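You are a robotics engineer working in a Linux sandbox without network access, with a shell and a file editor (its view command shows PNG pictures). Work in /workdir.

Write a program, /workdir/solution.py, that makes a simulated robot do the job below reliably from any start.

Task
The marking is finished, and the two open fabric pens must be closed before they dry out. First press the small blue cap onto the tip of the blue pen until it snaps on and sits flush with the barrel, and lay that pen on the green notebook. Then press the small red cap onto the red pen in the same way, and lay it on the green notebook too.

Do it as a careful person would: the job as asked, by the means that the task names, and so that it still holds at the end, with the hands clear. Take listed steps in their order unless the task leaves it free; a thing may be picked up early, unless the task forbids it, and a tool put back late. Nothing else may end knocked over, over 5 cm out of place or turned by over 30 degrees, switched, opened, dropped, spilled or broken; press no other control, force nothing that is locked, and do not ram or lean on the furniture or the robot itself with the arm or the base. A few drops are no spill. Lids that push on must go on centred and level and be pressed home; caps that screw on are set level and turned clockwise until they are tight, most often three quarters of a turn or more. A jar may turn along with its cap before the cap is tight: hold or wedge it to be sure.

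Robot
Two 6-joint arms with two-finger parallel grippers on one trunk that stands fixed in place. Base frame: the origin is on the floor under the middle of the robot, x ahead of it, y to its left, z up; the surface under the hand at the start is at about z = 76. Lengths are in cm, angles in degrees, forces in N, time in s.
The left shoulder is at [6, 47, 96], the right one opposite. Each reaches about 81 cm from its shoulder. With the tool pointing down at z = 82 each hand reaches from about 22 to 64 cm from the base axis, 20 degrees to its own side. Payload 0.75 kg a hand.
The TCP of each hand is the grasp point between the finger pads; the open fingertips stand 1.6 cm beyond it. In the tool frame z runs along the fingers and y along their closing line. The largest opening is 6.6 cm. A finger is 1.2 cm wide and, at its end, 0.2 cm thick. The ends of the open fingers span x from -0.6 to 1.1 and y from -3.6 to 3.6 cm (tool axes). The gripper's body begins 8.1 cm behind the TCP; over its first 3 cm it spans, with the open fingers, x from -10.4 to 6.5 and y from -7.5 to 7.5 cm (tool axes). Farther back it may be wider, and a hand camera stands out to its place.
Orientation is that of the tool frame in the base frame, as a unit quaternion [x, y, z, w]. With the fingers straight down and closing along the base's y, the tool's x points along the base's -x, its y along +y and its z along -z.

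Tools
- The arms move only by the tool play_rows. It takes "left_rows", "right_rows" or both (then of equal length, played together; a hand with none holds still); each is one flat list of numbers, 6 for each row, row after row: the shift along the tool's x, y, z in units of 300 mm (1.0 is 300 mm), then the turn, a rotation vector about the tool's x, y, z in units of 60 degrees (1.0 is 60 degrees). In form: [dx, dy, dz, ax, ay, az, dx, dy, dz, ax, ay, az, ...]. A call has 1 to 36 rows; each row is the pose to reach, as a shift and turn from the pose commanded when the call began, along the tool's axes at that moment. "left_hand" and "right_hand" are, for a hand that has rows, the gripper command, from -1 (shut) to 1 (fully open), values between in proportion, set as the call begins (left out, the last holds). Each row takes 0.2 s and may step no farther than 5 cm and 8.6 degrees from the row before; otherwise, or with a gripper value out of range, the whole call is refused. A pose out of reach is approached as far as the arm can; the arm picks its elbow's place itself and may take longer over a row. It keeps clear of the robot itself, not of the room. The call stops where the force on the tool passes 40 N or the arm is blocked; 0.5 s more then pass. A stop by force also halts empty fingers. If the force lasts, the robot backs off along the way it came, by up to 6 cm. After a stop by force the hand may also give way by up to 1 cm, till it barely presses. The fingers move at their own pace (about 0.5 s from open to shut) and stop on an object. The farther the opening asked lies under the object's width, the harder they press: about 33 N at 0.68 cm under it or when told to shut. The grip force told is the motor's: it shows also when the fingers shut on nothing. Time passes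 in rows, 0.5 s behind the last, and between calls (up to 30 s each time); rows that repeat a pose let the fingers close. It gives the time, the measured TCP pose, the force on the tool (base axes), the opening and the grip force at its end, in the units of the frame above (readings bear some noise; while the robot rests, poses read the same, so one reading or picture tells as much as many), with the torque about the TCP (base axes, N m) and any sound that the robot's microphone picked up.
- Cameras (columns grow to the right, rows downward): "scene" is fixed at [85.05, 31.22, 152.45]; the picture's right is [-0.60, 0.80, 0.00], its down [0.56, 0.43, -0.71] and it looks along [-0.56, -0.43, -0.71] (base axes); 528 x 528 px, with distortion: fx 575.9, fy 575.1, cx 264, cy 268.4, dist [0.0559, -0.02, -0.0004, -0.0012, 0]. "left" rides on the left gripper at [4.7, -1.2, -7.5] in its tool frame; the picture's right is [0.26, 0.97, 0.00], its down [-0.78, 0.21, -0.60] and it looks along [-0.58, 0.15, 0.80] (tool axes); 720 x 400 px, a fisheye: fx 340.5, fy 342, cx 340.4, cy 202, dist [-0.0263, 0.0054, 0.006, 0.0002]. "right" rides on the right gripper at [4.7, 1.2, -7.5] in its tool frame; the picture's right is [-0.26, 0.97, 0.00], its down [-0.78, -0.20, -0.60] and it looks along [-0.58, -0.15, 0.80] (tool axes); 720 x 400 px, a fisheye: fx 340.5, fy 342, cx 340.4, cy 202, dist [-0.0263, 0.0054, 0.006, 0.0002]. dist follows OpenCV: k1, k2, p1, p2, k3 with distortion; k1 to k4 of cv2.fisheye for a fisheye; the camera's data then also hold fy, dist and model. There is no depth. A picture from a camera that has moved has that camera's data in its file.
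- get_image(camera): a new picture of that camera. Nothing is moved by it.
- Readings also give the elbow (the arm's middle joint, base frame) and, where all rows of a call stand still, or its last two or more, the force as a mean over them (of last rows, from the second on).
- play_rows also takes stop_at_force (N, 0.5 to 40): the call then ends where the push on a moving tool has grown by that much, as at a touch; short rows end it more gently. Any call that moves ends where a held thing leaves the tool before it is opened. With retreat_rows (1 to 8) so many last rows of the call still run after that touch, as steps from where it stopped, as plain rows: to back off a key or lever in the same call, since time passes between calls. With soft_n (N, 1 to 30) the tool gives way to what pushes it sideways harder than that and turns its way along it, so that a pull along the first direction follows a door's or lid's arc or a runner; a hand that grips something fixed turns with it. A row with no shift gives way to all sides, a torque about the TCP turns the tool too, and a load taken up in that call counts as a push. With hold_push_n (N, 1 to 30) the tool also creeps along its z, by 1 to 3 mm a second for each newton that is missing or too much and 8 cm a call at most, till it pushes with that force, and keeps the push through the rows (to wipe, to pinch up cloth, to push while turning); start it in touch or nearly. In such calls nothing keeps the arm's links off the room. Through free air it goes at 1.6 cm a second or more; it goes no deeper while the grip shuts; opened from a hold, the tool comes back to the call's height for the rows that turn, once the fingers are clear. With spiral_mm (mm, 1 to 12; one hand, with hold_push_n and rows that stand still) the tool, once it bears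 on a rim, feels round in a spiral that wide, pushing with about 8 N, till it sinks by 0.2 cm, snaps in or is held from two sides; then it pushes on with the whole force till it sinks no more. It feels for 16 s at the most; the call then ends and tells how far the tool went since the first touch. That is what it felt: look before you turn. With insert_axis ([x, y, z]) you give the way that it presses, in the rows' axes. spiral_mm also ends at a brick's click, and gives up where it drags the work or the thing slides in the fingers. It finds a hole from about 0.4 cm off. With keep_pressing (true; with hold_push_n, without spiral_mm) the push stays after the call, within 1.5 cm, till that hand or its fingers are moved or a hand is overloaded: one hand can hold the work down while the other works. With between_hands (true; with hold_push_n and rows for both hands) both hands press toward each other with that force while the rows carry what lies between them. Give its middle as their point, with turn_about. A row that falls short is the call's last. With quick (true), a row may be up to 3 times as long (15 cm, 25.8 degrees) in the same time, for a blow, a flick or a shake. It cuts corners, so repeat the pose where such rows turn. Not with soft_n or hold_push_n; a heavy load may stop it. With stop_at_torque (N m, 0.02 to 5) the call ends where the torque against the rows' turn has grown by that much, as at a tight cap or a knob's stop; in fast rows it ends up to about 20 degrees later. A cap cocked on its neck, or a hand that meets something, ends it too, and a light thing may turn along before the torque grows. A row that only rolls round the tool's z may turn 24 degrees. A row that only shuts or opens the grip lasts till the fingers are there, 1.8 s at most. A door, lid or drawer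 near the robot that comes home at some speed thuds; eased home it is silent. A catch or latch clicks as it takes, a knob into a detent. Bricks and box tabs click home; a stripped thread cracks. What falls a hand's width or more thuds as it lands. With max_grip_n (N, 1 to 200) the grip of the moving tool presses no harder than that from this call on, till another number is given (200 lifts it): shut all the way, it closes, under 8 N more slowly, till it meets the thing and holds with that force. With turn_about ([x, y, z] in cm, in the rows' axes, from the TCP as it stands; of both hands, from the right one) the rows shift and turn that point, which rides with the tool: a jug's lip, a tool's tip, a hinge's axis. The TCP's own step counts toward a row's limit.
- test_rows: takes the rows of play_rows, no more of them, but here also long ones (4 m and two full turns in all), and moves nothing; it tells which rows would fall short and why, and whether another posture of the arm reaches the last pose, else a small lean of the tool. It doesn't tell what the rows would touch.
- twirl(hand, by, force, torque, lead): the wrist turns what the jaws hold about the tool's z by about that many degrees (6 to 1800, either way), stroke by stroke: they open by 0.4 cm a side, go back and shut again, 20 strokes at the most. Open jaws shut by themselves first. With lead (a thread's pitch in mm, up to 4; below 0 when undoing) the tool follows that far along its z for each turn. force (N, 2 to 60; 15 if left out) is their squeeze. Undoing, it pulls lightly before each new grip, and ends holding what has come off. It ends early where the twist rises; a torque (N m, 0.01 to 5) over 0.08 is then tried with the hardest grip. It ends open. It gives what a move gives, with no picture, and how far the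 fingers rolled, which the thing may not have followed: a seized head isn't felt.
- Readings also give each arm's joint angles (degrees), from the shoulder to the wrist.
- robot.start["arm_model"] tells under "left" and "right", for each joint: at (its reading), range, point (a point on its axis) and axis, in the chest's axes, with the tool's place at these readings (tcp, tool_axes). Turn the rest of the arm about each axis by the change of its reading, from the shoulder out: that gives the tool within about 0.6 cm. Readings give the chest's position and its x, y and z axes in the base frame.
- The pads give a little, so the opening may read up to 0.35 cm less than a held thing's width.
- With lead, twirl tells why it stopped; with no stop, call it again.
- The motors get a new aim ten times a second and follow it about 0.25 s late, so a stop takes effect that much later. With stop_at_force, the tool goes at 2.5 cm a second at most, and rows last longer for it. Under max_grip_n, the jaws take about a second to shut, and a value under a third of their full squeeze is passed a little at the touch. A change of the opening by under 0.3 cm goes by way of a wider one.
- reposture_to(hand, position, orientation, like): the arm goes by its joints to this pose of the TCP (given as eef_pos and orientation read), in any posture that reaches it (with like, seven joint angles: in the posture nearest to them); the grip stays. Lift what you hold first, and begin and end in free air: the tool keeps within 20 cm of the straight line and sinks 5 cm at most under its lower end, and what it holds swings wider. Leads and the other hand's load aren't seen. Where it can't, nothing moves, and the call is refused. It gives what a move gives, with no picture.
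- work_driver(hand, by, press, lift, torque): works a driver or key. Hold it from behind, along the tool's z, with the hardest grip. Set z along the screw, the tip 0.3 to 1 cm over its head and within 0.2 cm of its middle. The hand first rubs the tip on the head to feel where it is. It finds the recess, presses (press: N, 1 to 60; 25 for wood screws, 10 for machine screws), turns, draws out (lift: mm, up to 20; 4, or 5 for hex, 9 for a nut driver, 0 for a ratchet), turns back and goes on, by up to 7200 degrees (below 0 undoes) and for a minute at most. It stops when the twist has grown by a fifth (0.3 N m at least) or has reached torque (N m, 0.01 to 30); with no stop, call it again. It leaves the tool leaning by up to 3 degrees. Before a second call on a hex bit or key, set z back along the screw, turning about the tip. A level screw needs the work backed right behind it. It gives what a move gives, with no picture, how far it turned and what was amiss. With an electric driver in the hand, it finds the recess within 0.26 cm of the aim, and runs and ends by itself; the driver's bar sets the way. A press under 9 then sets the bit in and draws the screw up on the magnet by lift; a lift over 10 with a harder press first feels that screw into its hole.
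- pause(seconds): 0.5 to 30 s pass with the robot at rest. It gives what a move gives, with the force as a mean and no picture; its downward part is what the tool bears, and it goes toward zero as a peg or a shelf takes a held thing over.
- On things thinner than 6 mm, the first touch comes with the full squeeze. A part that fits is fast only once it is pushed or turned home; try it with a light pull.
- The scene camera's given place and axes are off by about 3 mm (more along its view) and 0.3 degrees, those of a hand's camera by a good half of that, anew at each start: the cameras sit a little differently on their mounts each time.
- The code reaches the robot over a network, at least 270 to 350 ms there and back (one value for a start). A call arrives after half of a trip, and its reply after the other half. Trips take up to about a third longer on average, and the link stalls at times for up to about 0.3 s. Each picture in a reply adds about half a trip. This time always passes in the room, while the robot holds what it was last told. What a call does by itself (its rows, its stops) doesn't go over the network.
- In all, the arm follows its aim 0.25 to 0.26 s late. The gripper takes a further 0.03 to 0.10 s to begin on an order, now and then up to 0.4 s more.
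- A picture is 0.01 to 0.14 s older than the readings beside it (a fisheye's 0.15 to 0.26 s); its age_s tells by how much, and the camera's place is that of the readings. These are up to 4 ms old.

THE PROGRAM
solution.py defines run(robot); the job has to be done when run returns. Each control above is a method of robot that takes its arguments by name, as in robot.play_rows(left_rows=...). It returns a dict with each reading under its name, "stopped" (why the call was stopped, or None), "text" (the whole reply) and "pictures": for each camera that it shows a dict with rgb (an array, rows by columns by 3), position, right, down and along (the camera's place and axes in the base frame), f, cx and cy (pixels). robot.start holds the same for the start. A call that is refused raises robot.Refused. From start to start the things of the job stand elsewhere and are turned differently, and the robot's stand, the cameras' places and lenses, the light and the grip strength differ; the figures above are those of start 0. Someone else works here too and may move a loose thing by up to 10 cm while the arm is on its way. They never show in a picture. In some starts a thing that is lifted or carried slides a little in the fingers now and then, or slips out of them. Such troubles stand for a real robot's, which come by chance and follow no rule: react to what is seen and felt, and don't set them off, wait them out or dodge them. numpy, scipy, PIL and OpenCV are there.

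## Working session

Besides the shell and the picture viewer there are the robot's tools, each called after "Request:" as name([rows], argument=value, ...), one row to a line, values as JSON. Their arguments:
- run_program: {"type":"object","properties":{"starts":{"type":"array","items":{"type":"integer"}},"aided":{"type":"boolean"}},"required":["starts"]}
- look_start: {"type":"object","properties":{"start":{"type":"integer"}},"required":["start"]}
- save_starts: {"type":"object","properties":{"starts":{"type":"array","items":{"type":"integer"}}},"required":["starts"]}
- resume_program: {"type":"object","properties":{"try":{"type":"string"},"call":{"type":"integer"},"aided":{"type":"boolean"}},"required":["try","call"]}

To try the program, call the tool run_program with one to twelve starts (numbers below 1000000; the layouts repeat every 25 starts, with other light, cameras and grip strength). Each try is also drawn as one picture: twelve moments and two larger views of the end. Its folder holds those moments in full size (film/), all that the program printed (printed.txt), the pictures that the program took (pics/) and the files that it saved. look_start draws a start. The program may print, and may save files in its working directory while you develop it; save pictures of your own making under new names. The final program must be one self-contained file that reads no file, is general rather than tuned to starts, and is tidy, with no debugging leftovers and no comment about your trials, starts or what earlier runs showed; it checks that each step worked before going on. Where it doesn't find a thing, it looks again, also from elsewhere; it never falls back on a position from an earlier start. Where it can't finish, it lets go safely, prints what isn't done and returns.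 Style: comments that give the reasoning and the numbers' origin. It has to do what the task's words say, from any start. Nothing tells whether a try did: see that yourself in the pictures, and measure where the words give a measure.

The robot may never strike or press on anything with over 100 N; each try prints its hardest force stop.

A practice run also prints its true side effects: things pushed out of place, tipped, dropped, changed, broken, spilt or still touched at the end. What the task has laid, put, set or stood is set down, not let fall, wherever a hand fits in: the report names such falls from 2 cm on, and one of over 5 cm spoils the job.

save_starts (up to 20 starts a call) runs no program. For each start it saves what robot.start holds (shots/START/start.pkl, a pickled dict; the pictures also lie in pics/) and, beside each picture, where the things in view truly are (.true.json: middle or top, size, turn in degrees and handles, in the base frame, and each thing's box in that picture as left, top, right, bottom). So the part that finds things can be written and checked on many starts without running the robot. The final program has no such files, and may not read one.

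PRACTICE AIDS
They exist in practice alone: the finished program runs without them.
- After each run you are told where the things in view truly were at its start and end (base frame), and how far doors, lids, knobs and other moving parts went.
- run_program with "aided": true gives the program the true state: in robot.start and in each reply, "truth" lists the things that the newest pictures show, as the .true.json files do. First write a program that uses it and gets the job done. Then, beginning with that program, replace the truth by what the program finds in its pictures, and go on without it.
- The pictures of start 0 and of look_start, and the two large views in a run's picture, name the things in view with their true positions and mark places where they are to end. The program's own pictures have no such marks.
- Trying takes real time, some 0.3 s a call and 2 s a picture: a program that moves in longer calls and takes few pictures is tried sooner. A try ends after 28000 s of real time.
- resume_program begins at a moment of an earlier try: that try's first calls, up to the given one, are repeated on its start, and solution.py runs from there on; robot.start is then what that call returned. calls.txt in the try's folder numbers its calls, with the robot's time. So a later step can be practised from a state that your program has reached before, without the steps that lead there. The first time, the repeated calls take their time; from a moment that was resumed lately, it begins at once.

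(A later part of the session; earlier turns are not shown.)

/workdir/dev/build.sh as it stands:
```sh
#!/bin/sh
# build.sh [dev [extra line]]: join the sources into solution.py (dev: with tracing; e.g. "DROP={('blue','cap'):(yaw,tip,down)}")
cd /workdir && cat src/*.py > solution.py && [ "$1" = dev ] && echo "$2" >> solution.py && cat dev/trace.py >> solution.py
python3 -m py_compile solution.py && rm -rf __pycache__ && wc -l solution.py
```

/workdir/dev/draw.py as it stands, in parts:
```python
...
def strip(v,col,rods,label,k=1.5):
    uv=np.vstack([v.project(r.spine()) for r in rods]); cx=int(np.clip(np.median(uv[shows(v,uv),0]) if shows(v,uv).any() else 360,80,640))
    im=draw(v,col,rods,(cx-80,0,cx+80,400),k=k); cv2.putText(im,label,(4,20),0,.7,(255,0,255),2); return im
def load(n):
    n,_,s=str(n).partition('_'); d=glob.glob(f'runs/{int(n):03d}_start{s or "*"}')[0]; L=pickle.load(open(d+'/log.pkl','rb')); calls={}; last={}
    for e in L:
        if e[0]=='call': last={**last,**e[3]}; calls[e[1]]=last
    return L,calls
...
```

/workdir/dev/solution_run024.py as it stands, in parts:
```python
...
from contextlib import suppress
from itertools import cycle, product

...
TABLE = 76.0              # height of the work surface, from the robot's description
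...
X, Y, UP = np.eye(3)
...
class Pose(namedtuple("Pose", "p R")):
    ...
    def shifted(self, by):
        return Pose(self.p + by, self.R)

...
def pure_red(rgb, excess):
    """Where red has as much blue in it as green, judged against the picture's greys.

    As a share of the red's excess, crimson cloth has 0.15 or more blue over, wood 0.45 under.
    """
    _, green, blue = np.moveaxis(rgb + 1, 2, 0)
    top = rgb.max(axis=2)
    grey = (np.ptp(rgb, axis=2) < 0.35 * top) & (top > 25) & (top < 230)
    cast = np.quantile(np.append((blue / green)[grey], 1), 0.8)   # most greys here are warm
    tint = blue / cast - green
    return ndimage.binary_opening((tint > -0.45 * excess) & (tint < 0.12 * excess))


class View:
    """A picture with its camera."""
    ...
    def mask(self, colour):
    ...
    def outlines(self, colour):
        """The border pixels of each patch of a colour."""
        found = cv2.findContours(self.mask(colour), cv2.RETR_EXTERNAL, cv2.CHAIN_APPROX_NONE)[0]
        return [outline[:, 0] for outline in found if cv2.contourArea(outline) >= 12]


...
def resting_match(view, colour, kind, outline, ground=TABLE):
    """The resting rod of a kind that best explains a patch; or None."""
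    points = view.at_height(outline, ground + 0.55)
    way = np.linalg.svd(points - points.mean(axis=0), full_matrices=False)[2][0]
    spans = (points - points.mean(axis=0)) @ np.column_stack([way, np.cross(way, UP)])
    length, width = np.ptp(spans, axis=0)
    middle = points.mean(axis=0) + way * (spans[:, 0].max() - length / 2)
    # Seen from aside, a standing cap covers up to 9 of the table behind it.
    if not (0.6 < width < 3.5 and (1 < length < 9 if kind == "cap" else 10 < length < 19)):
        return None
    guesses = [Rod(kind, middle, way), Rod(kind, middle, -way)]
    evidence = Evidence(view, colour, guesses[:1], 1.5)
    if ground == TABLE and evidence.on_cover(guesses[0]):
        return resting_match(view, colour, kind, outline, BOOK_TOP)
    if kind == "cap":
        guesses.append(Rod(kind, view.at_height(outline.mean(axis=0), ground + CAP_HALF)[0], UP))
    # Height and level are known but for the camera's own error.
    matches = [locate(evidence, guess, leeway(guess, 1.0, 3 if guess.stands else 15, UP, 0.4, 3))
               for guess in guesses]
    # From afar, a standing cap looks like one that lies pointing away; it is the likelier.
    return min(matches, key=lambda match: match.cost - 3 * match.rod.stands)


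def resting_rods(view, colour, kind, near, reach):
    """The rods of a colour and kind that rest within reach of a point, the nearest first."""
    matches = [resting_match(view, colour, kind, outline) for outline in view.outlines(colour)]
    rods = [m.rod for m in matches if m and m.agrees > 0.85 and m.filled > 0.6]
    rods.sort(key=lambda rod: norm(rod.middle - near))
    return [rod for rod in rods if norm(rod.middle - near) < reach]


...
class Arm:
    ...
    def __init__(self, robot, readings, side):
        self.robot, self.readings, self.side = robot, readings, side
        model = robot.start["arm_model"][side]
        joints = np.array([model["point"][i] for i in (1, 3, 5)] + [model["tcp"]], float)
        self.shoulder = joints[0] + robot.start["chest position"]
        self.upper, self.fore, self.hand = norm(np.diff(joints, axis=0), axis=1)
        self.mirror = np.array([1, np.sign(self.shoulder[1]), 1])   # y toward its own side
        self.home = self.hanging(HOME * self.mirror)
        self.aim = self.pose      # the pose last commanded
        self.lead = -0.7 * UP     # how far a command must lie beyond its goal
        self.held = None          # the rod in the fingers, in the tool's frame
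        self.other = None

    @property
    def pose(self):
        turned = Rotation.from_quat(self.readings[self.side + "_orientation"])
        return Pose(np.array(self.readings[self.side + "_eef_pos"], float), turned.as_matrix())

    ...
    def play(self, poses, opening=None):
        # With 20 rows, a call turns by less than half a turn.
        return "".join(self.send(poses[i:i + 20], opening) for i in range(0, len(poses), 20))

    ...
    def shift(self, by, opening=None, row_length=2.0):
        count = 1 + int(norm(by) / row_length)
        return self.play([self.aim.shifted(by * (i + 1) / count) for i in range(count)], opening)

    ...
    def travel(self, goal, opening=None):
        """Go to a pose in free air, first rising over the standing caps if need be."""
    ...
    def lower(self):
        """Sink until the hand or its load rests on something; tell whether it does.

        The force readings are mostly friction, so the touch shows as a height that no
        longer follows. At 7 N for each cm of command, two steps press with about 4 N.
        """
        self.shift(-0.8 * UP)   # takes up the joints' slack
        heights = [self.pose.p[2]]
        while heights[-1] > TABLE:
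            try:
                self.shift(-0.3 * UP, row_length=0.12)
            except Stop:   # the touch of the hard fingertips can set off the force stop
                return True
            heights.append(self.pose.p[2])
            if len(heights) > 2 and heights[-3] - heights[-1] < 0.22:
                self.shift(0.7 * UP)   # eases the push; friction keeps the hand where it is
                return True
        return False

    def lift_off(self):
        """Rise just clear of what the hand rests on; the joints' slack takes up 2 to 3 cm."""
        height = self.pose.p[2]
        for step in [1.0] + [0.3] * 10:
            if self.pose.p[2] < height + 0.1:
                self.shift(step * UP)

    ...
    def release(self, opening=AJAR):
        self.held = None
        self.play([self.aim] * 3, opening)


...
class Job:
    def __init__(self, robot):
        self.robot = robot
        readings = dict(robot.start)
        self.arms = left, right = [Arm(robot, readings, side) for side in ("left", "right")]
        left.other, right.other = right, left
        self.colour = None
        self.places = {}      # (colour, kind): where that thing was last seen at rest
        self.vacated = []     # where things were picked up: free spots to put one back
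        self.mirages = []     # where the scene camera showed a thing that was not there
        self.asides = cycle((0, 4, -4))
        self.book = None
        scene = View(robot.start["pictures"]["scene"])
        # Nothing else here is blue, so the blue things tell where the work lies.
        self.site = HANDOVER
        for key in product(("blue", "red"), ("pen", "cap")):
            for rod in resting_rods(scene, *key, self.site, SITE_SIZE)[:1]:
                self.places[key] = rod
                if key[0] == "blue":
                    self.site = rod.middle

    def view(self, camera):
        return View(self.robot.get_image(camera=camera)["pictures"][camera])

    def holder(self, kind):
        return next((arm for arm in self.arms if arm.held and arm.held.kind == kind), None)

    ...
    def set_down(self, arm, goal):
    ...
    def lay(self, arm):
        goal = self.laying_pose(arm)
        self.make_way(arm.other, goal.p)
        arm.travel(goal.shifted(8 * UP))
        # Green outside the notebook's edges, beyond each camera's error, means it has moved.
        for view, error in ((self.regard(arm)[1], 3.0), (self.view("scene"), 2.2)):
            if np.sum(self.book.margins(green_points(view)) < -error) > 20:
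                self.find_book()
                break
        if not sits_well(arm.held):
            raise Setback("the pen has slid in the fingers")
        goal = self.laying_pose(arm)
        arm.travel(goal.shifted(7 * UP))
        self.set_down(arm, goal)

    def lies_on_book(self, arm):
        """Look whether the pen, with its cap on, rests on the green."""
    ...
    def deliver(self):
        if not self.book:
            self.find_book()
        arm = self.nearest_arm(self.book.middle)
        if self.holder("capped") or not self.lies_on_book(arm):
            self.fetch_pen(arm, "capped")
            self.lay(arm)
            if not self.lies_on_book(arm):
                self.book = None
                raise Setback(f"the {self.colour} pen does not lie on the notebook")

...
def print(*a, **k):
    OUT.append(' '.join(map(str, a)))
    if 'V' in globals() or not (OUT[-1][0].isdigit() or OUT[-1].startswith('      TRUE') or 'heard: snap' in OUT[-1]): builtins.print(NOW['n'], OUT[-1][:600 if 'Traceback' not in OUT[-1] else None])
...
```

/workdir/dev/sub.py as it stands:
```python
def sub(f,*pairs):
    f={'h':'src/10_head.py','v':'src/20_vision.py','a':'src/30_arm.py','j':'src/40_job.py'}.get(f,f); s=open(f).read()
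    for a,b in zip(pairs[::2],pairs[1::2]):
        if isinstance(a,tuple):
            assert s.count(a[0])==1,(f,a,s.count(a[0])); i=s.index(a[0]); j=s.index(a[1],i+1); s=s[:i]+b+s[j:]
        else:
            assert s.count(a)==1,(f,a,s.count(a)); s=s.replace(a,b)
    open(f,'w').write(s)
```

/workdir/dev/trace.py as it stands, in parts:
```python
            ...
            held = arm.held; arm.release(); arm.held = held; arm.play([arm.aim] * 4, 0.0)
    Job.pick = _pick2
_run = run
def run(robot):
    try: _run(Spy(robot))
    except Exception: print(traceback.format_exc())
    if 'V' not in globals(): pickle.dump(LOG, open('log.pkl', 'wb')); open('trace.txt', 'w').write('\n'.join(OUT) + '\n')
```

```bash
cd /workdir && python3 dev/calls.py 024_41 right 184 210; python3 dev/calls.py 024_40 right 80 96; cat dev/calls.py
```

```text
184 306.3 [ 49.88 -14.62  86.54] F [-1.2 -2.2  4.8] w 0.92 33.4 [37.8 31.6  0.  84.4 -5.2 44.3 13.7]  
185 308.6 [ 49.92 -14.43  81.51] F [-3.7 -3.3  4.9] w 0.92 33.0 [37.9 36.7  0.  86.  -5.9 37.7 14.7]  
186 309.6 [ 49.99 -14.42  80.69] F [-4.2 -3.1  4.8] w 0.92 32.9 [37.8 37.7  0.  86.  -6.  36.8 14.8]  
187 311.1 [ 50.03 -14.42  80.34] F [-2.6 -1.7  4.2] w 0.92 33.3 [37.8 38.1  0.  86.  -6.1 36.4 14.9]  
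188 312.5 [ 50.02 -14.41  79.99] F [-4.1 -2.8  4.6] w 0.92 32.9 [37.8 38.5  0.  86.  -6.1 36.  14.9]  
189 313.9 [ 50.05 -14.38  79.75] F [-2.9 -3.1  5.4] w 0.92 33.1 [37.8 38.8  0.  86.  -6.2 35.6 15. ]  
190 315.4 [ 50.1  -14.39  79.54] F [-0.9 -0.4  6.2] w 0.92 32.9 [37.8 39.1  0.  86.  -6.3 35.2 15.1]  
191 316.8 [ 50.12 -14.41  79.2 ] F [-1.4 -1.   6. ] w 0.92 32.5 [37.8 39.5  0.  86.1 -6.3 34.9 15.1]  
192 318.2 [ 50.18 -14.39  79.1 ] F [-1.2  0.3  5.7] w 0.92 32.8 [37.7 39.6  0.  86.1 -6.3 34.5 15.1]  
193 319.6 [ 50.26 -14.33  79.1 ] F [-2.2 -1.3  6.5] w 0.92 33.2 [37.7 39.6  0.  86.1 -6.4 34.2 15.1]  
194 320.8 [ 50.27 -14.3   79.12] F [0.3 0.  0.2] w 0.92 33.5 [37.8 39.6  0.  86.1 -6.8 34.1 15.5]  stopped in row 1 (right hand): the force on the tool passed its limit at 40 N (the readings are from after the stop); the commanded pose is now the measured one
196 323.4 [ 49.8  -14.61  83.09] F [-1.6 -0.6 -2.1] w 0.92 33.4 [37.8 35.2  0.  85.  -5.6 41.4 14.3]  
197 324.7 [ 49.63 -15.05  85.17] F [ 5.6  6.3 -1.6] w 0.92 32.5 [37.5 32.7  0.  84.9 -4.9 44.2 13.3]  
200 327.6 [ 49.81 -14.89  85.23] F [12.7  9.7  0.3] w 0.92 33.2 [37.5 32.6  0.  85.2 -4.9 43.  13.3]  
201 329.9 [ 49.98 -14.89  81.25] F [-2.2 -2.1  5.5] w 0.92 32.9 [37.3 36.3  0.  87.4 -5.6 36.  14.2]  
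202 330.9 [ 50.01 -14.89  80.44] F [-4.8 -3.5  5.4] w 0.92 33.2 [37.3 37.3  0.  87.5 -5.7 35.1 14.3]  
203 332.3 [ 50.07 -14.85  80.21] F [0.  1.3 5.5] w 0.92 33.0 [37.3 37.6  0.  87.5 -5.8 34.6 14.5]  
204 333.7 [ 50.06 -14.86  79.91] F [-1.3 -1.   5.6] w 0.92 33.3 [37.3 38.   0.  87.5 -5.9 34.3 14.5]  
205 335.1 [ 50.12 -14.82  79.65] F [0.9 1.5 5. ] w 0.92 32.8 [37.3 38.3  0.  87.5 -5.9 33.8 14.5]  
206 336.6 [ 50.14 -14.85  79.41] F [0.  1.9 6. ] w 0.92 32.9 [37.3 38.5  0.  87.6 -6.  33.5 14.5]  
207 338.0 [ 50.11 -14.87  79.11] F [-2.6 -0.8  5.4] w 0.92 32.9 [37.3 38.9  0.  87.6 -6.1 33.1 14.8]  
208 339.9 [ 50.11 -14.87  79.14] F [-3.7 -3.1  2.4] w 0.92 32.7 [37.3 38.9  0.  87.5 -6.1 33.3 14.7]  
209 341.3 [ 50.19 -14.81  79.15] F [-4.9 -4.9  4. ] w 0.92 32.7 [37.3 38.9  0.  87.5 -6.1 33.1 14.7]  
210 342.3 [ 50.11 -14.89  79.13] F [-0.8 -0.2 -0.4] w 0.92 32.9 [37.3 38.9  0.  87.5 -6.1 33.4 14.7]  

82 145.7 [ 53.42 -23.17  86.05] F [-10.2  -5.    2.3] w 0.88 30.9 [27.  29.1  0.  90.  -1.4 40.3  4.8]  
83 148.0 [ 53.77 -23.    81.21] F [-3.2 -1.3  5.4] w 0.88 30.9 [27.  34.7  0.  90.8 -1.7 33.9  5.1]  
84 149.1 [ 53.87 -23.01  80.46] F [-1.1  0.9  4.8] w 0.88 31.2 [27.  35.6  0.  90.8 -1.7 32.8  5.1]  
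85 150.5 [ 53.88 -22.96  80.18] F [-0.2 -0.4  5.2] w 0.88 30.7 [27.  35.9  0.  90.8 -1.7 32.4  5.1]  
86 151.9 [ 53.92 -22.93  79.93] F [3.4 1.2 5.3] w 0.88 31.4 [27.  36.3  0.  90.9 -1.7 31.9  5.2]  
87 153.4 [ 53.86 -22.96  79.67] F [-0.1  0.1  4.6] w 0.88 31.2 [27.  36.5  0.  91.  -1.7 31.6  5.3]  
88 154.8 [ 53.84 -22.96  79.2 ] F [-1.3 -0.3  5.5] w 0.88 31.0 [27.  37.   0.  91.  -1.7 31.2  5.3]  
89 156.4 [ 53.9  -22.96  79.21] F [ 3.1  0.5 -1. ] w 0.88 31.1 [27.  37.1  0.  91.  -1.7 31.   5.2]  stopped in row 3 (right hand): the force on the tool passed its limit at 40 N (the readings are from after the stop); the commanded pose is now the measured one
90 157.4 [ 53.72 -23.06  79.21] F [ 8.5  4.8 -1.6] w 0.88 30.8 [27.  37.   0.  91.  -1.7 31.7  5.3]  
91 158.5 [ 53.6  -23.14  79.18] F [ 5.7  3.2 -2.2] w 0.88 31.0 [27.  36.9  0.  91.  -1.7 32.2  5.3]  
92 159.6 [ 53.55 -23.17  79.32] F [ 7.6  3.6 -3.5] w 0.88 30.6 [27.  36.7  0.  91.  -1.7 32.6  5.3]  
93 161.2 [ 53.58 -23.16  79.5 ] F [ 9.8  5.1 -8.6] w 1.67 0.1 [27.  36.5  0.  91.  -1.7 32.6  5.3]  
94 162.8 [ 53.55 -23.21  85.06] F [-1.8 -0.3 -9. ] w 2.97 0.1 [26.9 30.9  0.  88.7 -1.2 41.3  4.6]  
95 164.7 [ 50.55 -24.47  85.52] F [-18.5  -9.4  -0.3] w 6.58 0.0 [26.9 34.8  0.  78.2 -0.1 66.2  3.9]  

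"""python3 dev/calls.py run side a b"""
import glob,sys
for f in ('src/10_head.py','src/20_vision.py','dev/draw.py'): exec(open(f).read())
L,C=load(sys.argv[1]); h=sys.argv[2]
for a,b in zip(sys.argv[3::2],sys.argv[4::2]):
  for e in L:
    if e[0]=='call' and int(a)<=e[1]<=int(b) and e[2]!='get_image':
        r=e[3]; print(e[1],r['t'],np.array(r[h+'_eef_pos']),'F',np.array(r[h+'_force']),'w',r[h+'_grip_width'],r[h+'_finger_force'],np.array(r[h+'_joint angles']),r.get('heard',''),r['stopped'] or '')
  print()
```

```bash
cd /workdir && cp -r src /tmp/src_old && cat > /tmp/e.py <<'EOF'
exec(open('dev/sub.py').read())
sub('a',('        while heights[-1] > TABLE:','    def lift_off'),
'''        with suppress(Stop):   # the touch of the hard fingertips can set off the force stop
            while len(heights) < 3 or heights[-3] - heights[-1] > 0.22:
                if heights[-1] < TABLE:
                    return False
                self.shift(-0.3 * UP, row_length=0.12)
                heights.append(self.pose.p[2])
            self.shift(0.7 * UP)   # eases the push; friction keeps the hand where it is
        return True

''',
'''        self.held = None
        self.play([self.aim] * 3, opening)
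''','''        self.held = None
        with suppress(Stop):   # which would halt the fingers too
            return self.play([self.aim] * 3, opening)
        return self.play([self.aim] * 3, opening)
''')
sub('v','(tint < 0.12 * excess))','(tint < 0.12 * np.maximum(excess, green)))',
'10 < length < 19','10 < length < 23',
'''    matches = [resting_match(view, colour, kind, outline) for outline in view.outlines(colour)]
    rods = [m.rod for m in matches if m and m.agrees > 0.85 and m.filled > 0.6]
    rods.sort(key=lambda rod: norm(rod.middle - near))
    return [rod for rod in rods if norm(rod.middle - near) < reach]
''','''    def among(outlines, filled):
        matches = [resting_match(view, colour, kind, outline) for outline in outlines]
        rods = [m.rod for m in matches if m and m.agrees > 0.85 and m.filled > filled]
        rods.sort(key=lambda rod: norm(rod.middle - near))
        return [rod for rod in rods if norm(rod.middle - near) < reach]

    # Glare may bleach a stretch of a pen, which then shows as two patches.
    patches = sorted(view.outlines(colour), key=len)
    pairs = [] if kind == "cap" else combinations(patches[-4:], 2)
    return among(patches, 0.6) or among(map(np.vstack, pairs), 0.45)
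''')
sub('h','import cycle, product','import combinations, cycle, product')
EOF
python3 /tmp/e.py; cat > dev/t_rest.py <<'EOF'
# replay the resting_rods calls of runs with the current sources; print those that changed
import sys,pickle,glob,re
exec(''.join(open(f).read() for f in sorted(glob.glob('/workdir/src/*.py'))))
OLD={}; exec(''.join(open(f).read() for f in sorted(glob.glob('/tmp/src_old/*.py'))),OLD)
np.set_printoptions(precision=2,suppress=True)
for d in sorted(sum((glob.glob('/workdir/runs/'+p) for p in sys.argv[1:]),[])):
    try: L=pickle.load(open(d+'/log.pkl','rb'))
    except Exception: continue
    C={e[1]:e[3] for e in L if e[0]=='call' and e[2]=='get_image'}
    for n,rep in C.items():
        p=list(rep['pictures'].values())[0]; a,b=OLD['View'](p).mask('red'),View(p).mask('red')
        ch=int((a!=b).sum())
        if ch>600: print(d[-11:],n,'mask change',ch,'of',int(a.sum()))
    for l in open(d+'/trace.txt'):
        m=re.match(r'(\d+) \d+s resting_rods view(\d+) (\w+) (\w+) \[(.*?)\] (\d+) -> \[\]',l)
        if m and int(m[2]):
            r=resting_rods(View(list(C[int(m[2])]['pictures'].values())[0]),m[3],m[4],np.array(m[5].split(),float),int(m[6]))
            if r: print(d[-11:],l.strip(),'NOW',r[0].middle,r[0].axis)
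EOF
(python3 dev/t_rest.py '024*' '018*' > /tmp/a.txt &  python3 dev/t_rest.py '019*' '023*' > /tmp/b.txt; wait); cat /tmp/a.txt /tmp/b.txt
```

```text
018_start22 31 mask change 1674 of 2136
018_start22 40 mask change 995 of 1107
018_start22 82 mask change 749 of 3848
018_start22 132 mask change 898 of 5597
018_start22 138 mask change 690 of 4762
018_start22 149 mask change 760 of 4616
018_start22 212 mask change 1518 of 5716
018_start22 224 mask change 1535 of 5157
018_start22 228 mask change 601 of 9580
018_start22 231 mask change 642 of 10422
018_start22 232 mask change 826 of 5569
018_start22 236 mask change 788 of 5882
018_start22 273 mask change 5056 of 17642
018_start24 35 mask change 816 of 475
018_start24 39 mask change 1193 of 1396
018_start24 49 mask change 1317 of 478
018_start24 59 mask change 1993 of 512
018_start24 64 mask change 1570 of 248
018_start24 68 mask change 1659 of 505
018_start24 72 mask change 1740 of 521
018_start24 113 mask change 758 of 917
018_start24 163 mask change 1566 of 4326
018_start24 168 mask change 1442 of 4793
018_start24 172 mask change 1578 of 5295
018_start24 175 mask change 916 of 5575
018_start24 178 mask change 1533 of 5450
018_start24 181 mask change 1489 of 5411
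018_start24 221 mask change 1795 of 15111
018_start26 37 mask change 881 of 624
018_start26 40 mask change 1425 of 513
018_start26 60 mask change 718 of 474
018_start26 136 mask change 1112 of 4325
018_start26 361 mask change 1157 of 11246
018_start26 373 mask change 1395 of 307
018_start26 388 mask change 2369 of 11037
018_start26 427 mask change 678 of 8395
018_start26 445 mask change 1463 of 2121
018_start26 480 mask change 1571 of 290
018_start26 497 mask change 2368 of 469
018_start26 501 mask change 1340 of 456
018_start26 503 mask change 1233 of 1017
018_start26 511 mask change 2954 of 788
018_start26 513 mask change 2826 of 1941
018_start26 515 mask change 1573 of 3103
018_start26 370 620s resting_rods view370 red cap [37.19 -1.93 77.63] 65 -> [] NOW [ 90.53 -23.81  77.01] [-0.98  0.2   0.01]
018_start26 384 640s resting_rods view384 red cap [37.19 -1.93 77.63] 65 -> [] NOW [ 50.31 -38.    76.95] [-0.19  0.98  0.01]
018_start26 491 817s resting_rods view491 red cap [37.19 -1.93 77.63] 65 -> [] NOW [ 50.33 -38.87  77.06] [-0.31  0.95  0.01]
018_start26 494 822s resting_rods view494 red cap [37.19 -1.93 77.63] 65 -> [] NOW [ 50.36 -52.35  77.  ] [-0.34  0.94  0.01]
018_start27 31 mask change 1091 of 357
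018_start27 33 mask change 1094 of 354
018_start27 34 mask change 1243 of 55
018_start27 37 mask change 1107 of 389
018_start27 38 mask change 900 of 68
018_start27 40 mask change 1146 of 403
018_start27 41 mask change 1265 of 64
018_start27 59 mask change 1326 of 369
018_start27 60 mask change 1190 of 372
018_start27 79 mask change 1812 of 643
018_start27 129 mask change 971 of 10294
018_start27 131 mask change 1007 of 11182
018_start27 132 mask change 661 of 4887
018_start27 134 mask change 1090 of 11456
018_start27 135 mask change 734 of 5336
018_start27 152 mask change 775 of 11661
018_start27 153 mask change 618 of 11609
018_start27 172 mask change 1606 of 13405
018_start28 44 mask change 891 of 622
018_start28 49 mask change 1082 of 217
018_start28 52 mask change 1524 of 272
018_start28 92 mask change 810 of 21
018_start28 109 mask change 604 of 52
018_start28 138 mask change 1015 of 4209
018_start28 143 mask change 1002 of 5192
018_start28 147 mask change 1420 of 5825
018_start28 152 mask change 808 of 5679
018_start28 215 mask change 947 of 4033
018_start29 51 mask change 873 of 639
018_start30 227 mask change 618 of 11418
/018_start5 130 mask change 731 of 277
024_start41 38 mask change 861 of 118
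024_start41 141 mask change 791 of 5886
024_start41 144 mask change 752 of 5707
024_start41 217 mask change 652 of 4521
024_start44 43 mask change 1217 of 231
024_start44 49 mask change 1295 of 285
024_start44 87 mask change 1324 of 532
024_start44 184 mask change 1334 of 13786
024_start45 35 mask change 1061 of 284
024_start45 39 mask change 1522 of 192
024_start45 42 mask change 1520 of 249
024_start45 131 mask change 718 of 5199
024_start45 136 mask change 1137 of 6142
024_start45 139 mask change 1261 of 6164
024_start47 186 mask change 723 of 12923
024_start48 206 332s resting_rods view206 red capped [51.55 -5.03 78.87] 14 -> [] NOW [50.99 -4.47 77.73] [0.04 1.   0.06]
024_start48 209 335s resting_rods view209 red capped [51.55 -6.78 76.38] 14 -> [] NOW [50.99 -4.01 77.66] [0.04 1.   0.08]
024_start49 181 mask change 1666 of 12576
024_start49 202 mask change 1294 of 2706
024_start49 205 mask change 1391 of 3982
024_start49 215 mask change 631 of 5470
024_start49 217 mask change 1705 of 4588
024_start49 227 mask change 703 of 823
024_start49 237 mask change 1029 of 2031
024_start49 239 mask change 1686 of 2223
024_start49 259 mask change 702 of 2481
024_start49 261 mask change 2096 of 2385
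024_start49 271 mask change 644 of 912
024_start49 281 mask change 1230 of 2761
024_start49 283 mask change 1605 of 3201
024_start49 293 mask change 906 of 5370
024_start49 295 mask change 766 of 2002
024_start49 202 316s resting_rods view202 red capped [ 56.01 -24.65  78.87] 14 -> [] NOW [ 55.67 -25.48  77.55] [ 0.94 -0.34  0.05]
024_start49 205 319s resting_rods view205 red capped [ 54.4  -26.08  77.61] 14 -> [] NOW [ 57.75 -26.21  76.55] [-0.93  0.34 -0.11]
024_start49 217 336s resting_rods view217 red capped [ 56.47 -26.51  78.  ] 14 -> [] NOW [ 55.37 -25.5   77.49] [ 0.94 -0.35  0.06]
024_start49 235 361s resting_rods view235 red capped [ 41.73 -12.17  77.66] 65 -> [] NOW [ 54.74 -24.33  77.13] [ 0.95 -0.32  0.01]
024_start49 239 367s resting_rods view239 red capped [ 55.06 -25.75  77.09] 14 -> [] NOW [ 55.55 -25.4   77.48] [ 0.94 -0.34  0.05]
024_start49 247 377s resting_rods view247 red capped [ 41.73 -12.17  77.66] 65 -> [] NOW [ 61.98 -25.81  76.69] [ 0.92 -0.38  0.13]
024_start49 257 391s resting_rods view257 red capped [ 41.73 -12.17  77.66] 65 -> [] NOW [ 54.62 -24.32  77.17] [ 0.95 -0.32  0.02]
024_start49 261 398s resting_rods view261 red capped [ 54.99 -25.76  77.17] 14 -> [] NOW [ 57.47 -26.13  77.2 ] [-0.94  0.35 -0.04]
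024_start49 267 405s resting_rods view267 red capped [ 41.73 -12.17  77.66] 65 -> [] NOW [ 69.74 -25.92  76.27] [-0.93  0.37  0.06]
024_start49 279 422s resting_rods view279 red capped [ 41.73 -12.17  77.66] 65 -> [] NOW [ 54.61 -24.34  77.09] [ 0.95 -0.32  0.  ]
024_start49 283 428s resting_rods view283 red capped [ 54.98 -25.8   77.23] 14 -> [] NOW [ 58.12 -26.44  76.39] [-0.93  0.35 -0.07]
019_start10 38 mask change 1048 of 134
019_start10 41 mask change 779 of 121
019_start10 137 mask change 725 of 5176
019_start22 36 mask change 966 of 1109
019_start22 62 mask change 652 of 1359
019_start22 83 mask change 1196 of 3144
019_start22 142 mask change 901 of 7606
019_start22 179 mask change 1615 of 16801
019_start26 40 mask change 1308 of 87
019_start26 43 mask change 1332 of 73
019_start26 63 mask change 702 of 464
019_start27 32 mask change 1113 of 437
019_start27 34 mask change 1147 of 386
019_start27 37 mask change 1108 of 383
019_start27 40 mask change 1103 of 439
019_start27 58 mask change 1539 of 373
019_start27 59 mask change 1149 of 415
019_start27 79 mask change 961 of 612
019_start27 132 mask change 1176 of 10416
019_start27 134 mask change 1149 of 10496
019_start27 137 mask change 1206 of 11344
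019_start27 140 mask change 1239 of 11779
019_start27 141 mask change 894 of 4923
019_start27 177 mask change 1773 of 13094
019_start31 41 mask change 644 of 31
019_start33 190 mask change 805 of 11522
/019_start5 133 mask change 670 of 217
023_start22 104 mask change 1076 of 3212
023_start22 194 mask change 721 of 11708
023_start22 196 mask change 715 of 10735
023_start22 205 mask change 664 of 11644
023_start22 209 mask change 672 of 11549
023_start22 219 mask change 633 of 10777
023_start22 258 mask change 654 of 11503
023_start22 260 mask change 644 of 10257
023_start22 267 mask change 737 of 11448
023_start22 286 mask change 753 of 12761
023_start22 287 mask change 724 of 12705
023_start22 306 mask change 1599 of 17418
023_start34 202 mask change 606 of 10958
023_start34 242 mask change 1061 of 13016
023_start36 613 mask change 644 of 10333
023_start36 637 mask change 703 of 9907
023_start39 225 mask change 642 of 11538
```

```bash
cd /workdir && cat > /tmp/e.py <<'EOF'
exec(open('dev/sub.py').read())
sub('v','(tint < 0.12 * np.maximum(excess, green)))','(tint < 0.12 * excess))')
EOF
python3 /tmp/e.py; sed -i 's/    for n,rep in C.items():/    for n,rep in (C.items() if "MASK" in __import__("os").environ else ()):/' dev/t_rest.py
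(python3 dev/t_rest.py '024*' '018*' > /tmp/a.txt &  python3 dev/t_rest.py '019*' '023*' '016*' > /tmp/b.txt; wait); cat /tmp/a.txt /tmp/b.txt; cat dev/t_scene.py
```

```text
024_start48 206 332s resting_rods view206 red capped [51.55 -5.03 78.87] 14 -> [] NOW [50.99 -4.47 77.73] [0.04 1.   0.06]
024_start48 209 335s resting_rods view209 red capped [51.55 -6.78 76.38] 14 -> [] NOW [50.99 -4.01 77.66] [0.04 1.   0.08]
024_start49 202 316s resting_rods view202 red capped [ 56.01 -24.65  78.87] 14 -> [] NOW [ 55.68 -25.45  77.31] [ 0.94 -0.33  0.01]
024_start49 205 319s resting_rods view205 red capped [ 54.4  -26.08  77.61] 14 -> [] NOW [ 55.5  -25.27  77.31] [ 0.94 -0.34  0.01]
024_start49 217 336s resting_rods view217 red capped [ 56.47 -26.51  78.  ] 14 -> [] NOW [ 55.32 -25.47  77.36] [ 0.94 -0.35  0.01]
024_start49 225 346s resting_rods view225 red capped [ 41.73 -12.17  77.66] 65 -> [] NOW [ 62.39 -25.88  76.74] [-0.91  0.37 -0.17]
024_start49 247 377s resting_rods view247 red capped [ 41.73 -12.17  77.66] 65 -> [] NOW [ 62.46 -25.96  76.71] [-0.92  0.37 -0.15]
024_start49 283 428s resting_rods view283 red capped [ 54.98 -25.8   77.23] 14 -> [] NOW [ 55.55 -25.42  77.38] [ 0.94 -0.34  0.03]
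for f in ('10_head','20_vision'): exec(open(f'src/{f}.py').read())
import pickle,json,time,glob,sys
np.set_printoptions(precision=2,suppress=True,linewidth=160)
errs=[]
for d in sorted(glob.glob('shots/*'),key=lambda d:int(d[6:])):
    st=pickle.load(open(d+'/start.pkl','rb')); T=json.load(open(d+'/pics/000_scene.true.json'))['things']
    v=View(st['pictures']['scene']); t0=time.time(); out=[]
    for col in('blue','red'):
        got=set()
        for o,kind in product(v.outlines(col),('pen','cap')):
            m=resting_match(v,col,kind,o)
            if m is None or m.agrees<.75 or m.filled<.5: continue
            t=min((t for t in T if 'pen' in t['name']),key=lambda t:np.linalg.norm(t['centre']-m.rod.middle)); e=np.linalg.norm(t['centre']-m.rod.middle)
            if e>3: out.append(f'FALSE {col} {m.rod.kind} {m.rod.middle} {m.agrees:.2f} {m.filled:.2f}'); continue
            errs.append((e,m.agrees,m.filled)); got.add(t['name'])
            if 'cap' in t['name']: ok=m.rod.kind=='cap' and m.rod.stands
            else: a=np.radians(t['yaw']+90); ok=m.rod.kind=='pen' and m.rod.axis@[np.cos(a),np.sin(a),0]>.99
            if not ok or m.agrees<.9 or m.filled<.75: out.append(f'{col} {t["name"]} as {m.rod.kind} {m.rod.axis} {m.agrees:.2f} {m.filled:.2f}')
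        if len(got)<2: out.append(f'MISSING {col} {got}')
    if out: print(d,f'{time.time()-t0:.1f}s',out)
errs=np.array(errs); print(errs.mean(0),errs.max(0),errs.min(0))
```

```bash
cd /workdir && cat > /tmp/e.py <<'EOF'
exec(open('dev/sub.py').read())
sub('j','''        self.asides = cycle''','''        self.laid = set()     # the colours of the pens that were set down on the notebook
        self.asides = cycle''',
'''        arm.travel(goal.shifted(7 * UP))
        self.set_down(arm, goal)
''','''        arm.travel(goal.shifted(7 * UP))
        self.set_down(arm, goal)
        self.laid.add(self.colour)
''',
'''        if self.holder("capped") or not self.lies_on_book(arm):
''','''        # A pen that has merely fallen onto the notebook is taken up and laid properly.
        if self.colour not in self.laid or not self.lies_on_book(arm):
            self.laid.discard(self.colour)
''')
sub('dev/trace.py','''    Job.pick = _pick2
''','''    Job.pick = _pick2
    _sd = Job.set_down
    def _sd2(self, arm, goal):
        if arm.held.kind == 'capped' and DROP.pop((self.colour, 'lay'), None):
            held = arm.held; arm.release(); arm.held = held; arm.play([arm.aim] * 4, 0.0)
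        _sd(self, arm, goal)
    Job.set_down = _sd2
''')
EOF
python3 /tmp/e.py; dev/build.sh dev "DROP={('blue','pen'):(80,0,1),('red','pen'):(100,10,1),('blue','lay'):1,('red','lay'):1}"
```

```text
1417 solution.py
```

Request:
run_program(starts=[0,3,5,13,20,24], aided=true)

```text
start 0: the program ran to its end; ended at 748 s after 421 calls; force stops 0; side effects: blue pen was dropped, not set down; red pen was dropped, not set down; picture: runs/025_start0/film.png
truly, at the start (base frame, cm): blue fabric pen middle [41.3, 13.7, 76.5], turned -3.0 degrees; notebook middle [51.8, -14.4, 76.7], turned 76.0 degrees; red fabric pen middle [33.3, 13.7, 76.5], turned -3.0 degrees; pen cap middle [37.0, -7.0, 77.7], turned -90.0 degrees; pen cap middle [31.0, -7.0, 77.7], turned -90.0 degrees; pocket welt piece middle [67.0, -12.0, 76.1], its own corners [[58.0, -7.0, 76.0], [58.0, -16.9, 76.0], [75.9, -17.1, 76.1], [76.0, -7.1, 76.0]], 100% lying open; pattern weight middle [59.0, 23.5, 77.5], turned -90.0 degrees
truly, at the end (base frame, cm): blue fabric pen middle [52.5, -16.5, 77.9], turned 85.0 degrees; notebook middle [51.8, -14.0, 76.7], turned 76.0 degrees; red fabric pen middle [51.3, -13.3, 77.9], turned -92.0 degrees; pen cap middle [46.8, -16.1, 78.0], turned -94.0 degrees; pen cap middle [57.0, -13.7, 78.0], turned -95.0 degrees; pattern weight middle [66.5, 23.7, 77.5], turned -70.0 degrees
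5 Trying again: the blue pen is not before the left hand.
8 Trying again: the blue pen is not where it was seen.
26    !! 26 ['right hand out of reach, approached as far as the arm can: row 9 (row 9: joint 2 at its end (1 is at the shoulder); short by 0.2 cm and 7.0 degrees)']
26 Trying again: the right arm cannot get there.
29    !! 29 ["right hand out of reach, approached as far as the arm can: row 15 (row 15: the arm can't take that pose from this posture; short by 0.7 cm and 4.0 degrees)"]
121 Trying again: the right hand has lost what it held.
180 Trying again: the left hand has lost what it held.
231 Trying again: the cap would not line up with the pen.
354    !! 354 ['heard: thud']
355 Trying again: the right hand has lost what it held.
418 Both pens are capped and lie on the notebook.

start 3: the program ran to its end; ended at 527 s after 316 calls; force stops 0; side effects: pocket welt was pushed out of place; blue pen was dropped, not set down; red pen was dropped, not set down; picture: runs/025_start3/film.png
truly, at the start (base frame, cm): blue fabric pen middle [41.3, 8.7, 76.5], turned -3.0 degrees; notebook middle [53.4, -20.6, 76.7], turned -74.0 degrees; red fabric pen middle [33.3, 8.7, 76.5], turned -3.0 degrees; pen cap middle [37.0, -12.0, 77.7], turned -90.0 degrees; pen cap middle [31.0, -12.0, 77.7], turned -90.0 degrees; pocket welt piece middle [67.0, -17.0, 76.1], its own corners [[58.0, -12.0, 76.0], [58.0, -22.0, 76.0], [76.0, -22.0, 76.1], [76.0, -12.0, 76.0]], 100% lying open; pattern weight middle [59.0, 18.5, 77.5], turned -90.0 degrees
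truly, at the end (base frame, cm): blue fabric pen middle [54.2, -23.0, 77.9], turned -51.0 degrees; notebook middle [54.0, -20.9, 76.7], turned -72.0 degrees; red fabric pen middle [51.7, -20.5, 77.9], turned 127.0 degrees; pen cap middle [49.6, -26.6, 78.0], turned 128.0 degrees; pen cap middle [56.4, -17.1, 78.0], turned 127.0 degrees; pattern weight middle [59.0, 18.5, 77.5], turned -90.0 degrees; pattern weight middle [66.5, 18.7, 77.5], turned -70.0 degrees
23 Trying again: the left hand has lost what it held.
111 Trying again: the right hand has lost what it held.
180 Trying again: the left hand has lost what it held.
273 Trying again: the right hand has lost what it held.
314 Both pens are capped and lie on the notebook.

start 5: the program ran to its end; ended at 653 s after 386 calls; force stops 0; side effects: pocket welt was pushed out of place; picture: runs/025_start5/film.png
truly, at the start (base frame, cm): blue fabric pen middle [74.2, -40.7, 76.5], turned -48.0 degrees; notebook middle [63.6, -68.2, 76.7], turned -128.0 degrees; red fabric pen middle [68.6, -35.0, 76.5], turned -48.0 degrees; pen cap middle [52.3, -48.1, 77.7], turned -135.0 degrees; pen cap middle [56.6, -52.3, 77.7], turned -135.0 degrees
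truly, at the end (base frame, cm): blue fabric pen middle [60.4, -68.2, 77.9], turned 64.0 degrees; notebook middle [63.9, -67.3, 76.7], turned -130.0 degrees; red fabric pen middle [63.0, -65.8, 77.9], turned -112.0 degrees
19 Trying again: the right hand has lost what it held.
132    !! 132 ['heard: thud']
133 Trying again: the right hand has lost what it held.
198 Trying again: the red pen is not before the right hand.
218 Trying again: the right hand has lost what it held.
338 Trying again: the right hand has lost what it held.
384 Both pens are capped and lie on the notebook.

start 13: the program ran to its end; ended at 481 s after 291 calls; force stops 0; side effects: none; picture: runs/025_start13/film.png
truly, at the start (base frame, cm): blue fabric pen middle [41.3, 3.7, 76.5], turned -3.0 degrees; notebook middle [48.5, -19.1, 76.6], turned 4.0 degrees; red fabric pen middle [33.3, 3.7, 76.5], turned -3.0 degrees; pen cap middle [37.0, -17.0, 77.7], turned -90.0 degrees; pen cap middle [31.0, -17.0, 77.7], turned -90.0 degrees; pattern weight middle [59.0, 13.5, 77.5], turned -90.0 degrees; pattern weight middle [66.5, 13.7, 77.5], turned -70.0 degrees; pocket welt piece middle [67.0, -22.0, 76.1], its own corners [[58.0, -17.0, 76.0], [58.0, -27.0, 76.0], [76.0, -27.0, 76.1], [76.0, -17.0, 76.0]], 100% lying open
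truly, at the end (base frame, cm): blue fabric pen middle [50.9, -21.5, 77.9], turned -159.0 degrees; notebook middle [48.3, -19.2, 76.6], turned 4.0 degrees; red fabric pen middle [46.6, -21.8, 77.9], turned 18.0 degrees; pen cap middle [44.7, -16.3, 77.9], turned 17.0 degrees; pen cap middle [49.0, -16.0, 78.0], turned -152.0 degrees; pattern weight middle [59.0, 13.5, 77.5], turned -90.0 degrees; pocket welt piece middle [67.0, -22.0, 76.1], its own corners [[58.0, -17.0, 76.0], [58.0, -27.0, 76.0], [76.0, -27.0, 76.1], [76.0, -17.0, 76.0]], 100% lying open
21 Trying again: the left hand has lost what it held.
105 Trying again: the right hand has lost what it held.
164 Trying again: the left hand has lost what it held.
247 Trying again: the right hand has lost what it held.
289 Both pens are capped and lie on the notebook.

start 20: the program ran to its end; ended at 523 s after 296 calls; force stops 0; side effects: blue pen was dropped, not set down; red pen was dropped, not set down; picture: runs/025_start20/film.png
truly, at the start (base frame, cm): blue fabric pen middle [41.3, 13.7, 76.5], turned -3.0 degrees; notebook middle [40.5, -20.4, 76.6], turned -178.0 degrees; red fabric pen middle [33.3, 13.7, 76.5], turned -3.0 degrees; pen cap middle [37.0, -7.0, 77.7], turned -90.0 degrees; pen cap middle [31.0, -7.0, 77.7], turned -90.0 degrees; pattern weight middle [59.0, 23.5, 77.5], turned -90.0 degrees; pocket welt piece middle [67.0, -12.0, 76.1], its own corners [[58.0, -7.0, 76.0], [58.0, -17.0, 76.0], [76.0, -17.0, 76.1], [76.0, -7.0, 76.0]], 100% lying open; pattern weight middle [66.5, 23.7, 77.5], turned -70.0 degrees
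truly, at the end (base frame, cm): blue fabric pen middle [41.3, -21.0, 77.9], turned -161.0 degrees; notebook middle [40.4, -20.5, 76.6], turned -178.0 degrees; red fabric pen middle [37.8, -22.1, 77.9], turned 17.0 degrees; pen cap middle [43.1, -26.5, 77.9], turned -162.0 degrees; pen cap middle [35.9, -16.7, 77.9], turned 17.0 degrees; pattern weight middle [59.0, 23.5, 77.5], turned -90.0 degrees; pattern weight middle [66.5, 23.7, 77.5], turned -70.0 degrees
23 Trying again: the left hand has lost what it held.
108 Trying again: the right hand has lost what it held.
171 Trying again: the left hand has lost what it held.
253 Trying again: the right hand has lost what it held.
294 Both pens are capped and lie on the notebook.

start 24: the program ran to its end; ended at 505 s after 300 calls; force stops 0; side effects: none; picture: runs/025_start24/film.png
truly, at the start (base frame, cm): blue fabric pen middle [46.3, 8.7, 76.5], turned -3.0 degrees; notebook middle [56.2, -22.1, 76.7], turned 86.0 degrees; red fabric pen middle [38.3, 8.7, 76.5], turned -3.0 degrees; pen cap middle [36.0, -12.0, 77.7], turned -90.0 degrees; pen cap middle [42.0, -12.0, 77.7], turned -90.0 degrees; pattern weight middle [64.0, 18.5, 77.5], turned -90.0 degrees; pattern weight middle [71.5, 18.7, 77.5], turned -70.0 degrees
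truly, at the end (base frame, cm): blue fabric pen middle [53.8, -23.9, 77.9], turned -116.0 degrees; notebook middle [56.3, -22.0, 76.6], turned 86.0 degrees; red fabric pen middle [54.9, -19.7, 77.9], turned -115.0 degrees; pen cap middle [59.0, -26.3, 77.9], turned -115.0 degrees; pen cap middle [60.1, -22.1, 77.9], turned -116.0 degrees; pattern weight middle [64.0, 18.5, 77.5], turned -90.0 degrees
21 Trying again: the left hand has lost what it held.
107 Trying again: the right hand has lost what it held.
168 Trying again: the left hand has lost what it held.
254    !! 254 ['heard: thud']
255 Trying again: the right hand has lost what it held.
298 Both pens are capped and lie on the notebook.
```

```bash
cd /workdir && cat > dev/moved.py <<'EOF'
# moved.py 025_3 name : when a thing's true place changed
import sys,pickle,numpy as np
for a in sys.argv[2:]:
    r,s=a.split('_'); L=pickle.load(open(f'/workdir/runs/{r}_start{s}/log.pkl','rb')); last={}
    print('==',a)
    for e in L:
        if e[0]=='call' and e[2] in('get_image','start'):
            for o in e[3].get('truth',[]):
                if any(k in o['name'] for k in sys.argv[1].split(',')):
                    c=np.array(o['centre'])
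                    if o['name'] not in last or np.linalg.norm(c-last[o['name']][0])>0.15:
                        print(e[1],'(prev seen',last.get(o['name'],(0,None))[1],')',{k:v for k,v in o.items() if k not in('box','size')}); last[o['name']]=[c,e[1]]
                    last[o['name']][1]=e[1]
EOF
python3 dev/moved.py welt,note 025_3 025_5
```

```text
== 025_3
0 (prev seen None ) {'name': 'notebook', 'centre': [53.4, -20.6, 76.7], 'yaw': -74.0, 'tilt': 0, 'foot_top_z': [76.0, 77.4]}
0 (prev seen None ) {'name': 'pocket welt piece', 'centre': [67.0, -17.0, 76.1], 'corners': [[76.0, -22.0, 76.1], [76.0, -12.0, 76.0], [58.0, -12.0, 76.0], [58.0, -22.0, 76.0]], 'top_z': 76.2, 'own_corners': [[58.0, -12.0, 76.0], [58.0, -22.0, 76.0], [76.0, -22.0, 76.1], [76.0, -12.0, 76.0]], 'lies_open': 1.0}
130 (prev seen 118 ) {'name': 'notebook', 'centre': [53.7, -20.8, 76.7], 'yaw': -74.0, 'tilt': 0, 'foot_top_z': [76.0, 77.4]}
130 (prev seen 118 ) {'name': 'pocket welt piece', 'centre': [68.4, -16.6, 76.1], 'corners': [[77.5, -21.3, 76.1], [77.2, -11.3, 76.0], [59.3, -11.8, 76.0], [59.6, -21.8, 76.0]], 'top_z': 76.2, 'own_corners': [[59.3, -11.8, 76.0], [59.6, -21.8, 76.0], [77.5, -21.3, 76.1], [77.2, -11.3, 76.0]], 'lies_open': 1.0}
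286 (prev seen 278 ) {'name': 'notebook', 'centre': [54.0, -20.9, 76.7], 'yaw': -72.0, 'tilt': 0, 'foot_top_z': [76.0, 77.4]}
286 (prev seen 278 ) {'name': 'pocket welt piece', 'centre': [70.2, -16.7, 76.1], 'corners': [[79.3, -21.5, 76.1], [79.1, -11.5, 76.0], [61.2, -11.8, 76.0], [61.3, -21.8, 76.0]], 'top_z': 76.2, 'own_corners': [[61.2, -11.8, 76.0], [61.3, -21.8, 76.0], [79.3, -21.5, 76.1], [79.1, -11.5, 76.0]], 'lies_open': 1.0}
312 (prev seen 290 ) {'name': 'pocket welt piece', 'centre': [72.9, -16.6, 76.1], 'corners': [[81.8, -21.7, 76.1], [81.9, -11.8, 76.0], [64.0, -11.6, 76.0], [63.9, -21.6, 76.0]], 'top_z': 76.3, 'own_corners': [[64.0, -11.6, 76.0], [63.9, -21.6, 76.0], [81.8, -21.7, 76.1], [81.9, -11.8, 76.0]], 'lies_open': 1.0}
== 025_5
0 (prev seen None ) {'name': 'notebook', 'centre': [63.6, -68.2, 76.7], 'yaw': -128.0, 'tilt': 0, 'foot_top_z': [76.0, 77.4]}
3 (prev seen None ) {'name': 'pocket welt piece', 'centre': [74.2, -77.1, 76.1], 'corners': [[77.1, -87.0, 76.1], [84.1, -79.9, 76.0], [71.4, -67.2, 76.0], [64.4, -74.2, 76.0]], 'top_z': 76.2, 'own_corners': [[71.4, -67.2, 76.0], [64.4, -74.2, 76.0], [77.1, -87.0, 76.1], [84.1, -79.9, 76.0]], 'lies_open': 1.0}
165 (prev seen 157 ) {'name': 'notebook', 'centre': [64.1, -67.9, 76.7], 'yaw': -129.0, 'tilt': 0, 'foot_top_z': [76.0, 77.4]}
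165 (prev seen 157 ) {'name': 'pocket welt piece', 'centre': [79.4, -78.1, 76.1], 'corners': [[82.9, -87.7, 76.1], [89.4, -80.1, 76.0], [75.7, -68.5, 76.0], [69.4, -76.2, 76.0]], 'top_z': 76.3, 'own_corners': [[75.7, -68.5, 76.0], [69.4, -76.2, 76.0], [82.9, -87.7, 76.1], [89.4, -80.1, 76.0]], 'lies_open': 1.0}
194 (prev seen 169 ) {'name': 'pocket welt piece', 'centre': [79.6, -78.1, 76.1], 'corners': [[83.2, -87.7, 76.1], [89.7, -80.1, 76.0], [75.9, -68.5, 76.0], [69.6, -76.2, 76.0]], 'top_z': 76.3, 'own_corners': [[75.9, -68.5, 76.0], [69.6, -76.2, 76.0], [83.2, -87.7, 76.1], [89.7, -80.1, 76.0]], 'lies_open': 1.0}
352 (prev seen 344 ) {'name': 'notebook', 'centre': [64.2, -67.4, 76.7], 'yaw': -129.0, 'tilt': 0, 'foot_top_z': [76.0, 77.4]}
382 (prev seen 356 ) {'name': 'notebook', 'centre': [63.9, -67.3, 76.7], 'yaw': -130.0, 'tilt': 0, 'foot_top_z': [76.0, 77.4]}
382 (prev seen 356 ) {'name': 'pocket welt piece', 'centre': [79.9, -78.4, 76.1], 'corners': [[83.3, -88.1, 76.1], [89.9, -80.6, 76.0], [76.5, -68.8, 76.0], [70.0, -76.2, 76.0]], 'top_z': 76.3, 'own_corners': [[76.5, -68.8, 76.0], [70.0, -76.2, 76.0], [83.3, -88.1, 76.1], [89.9, -80.6, 76.0]], 'lies_open': 1.0}
```

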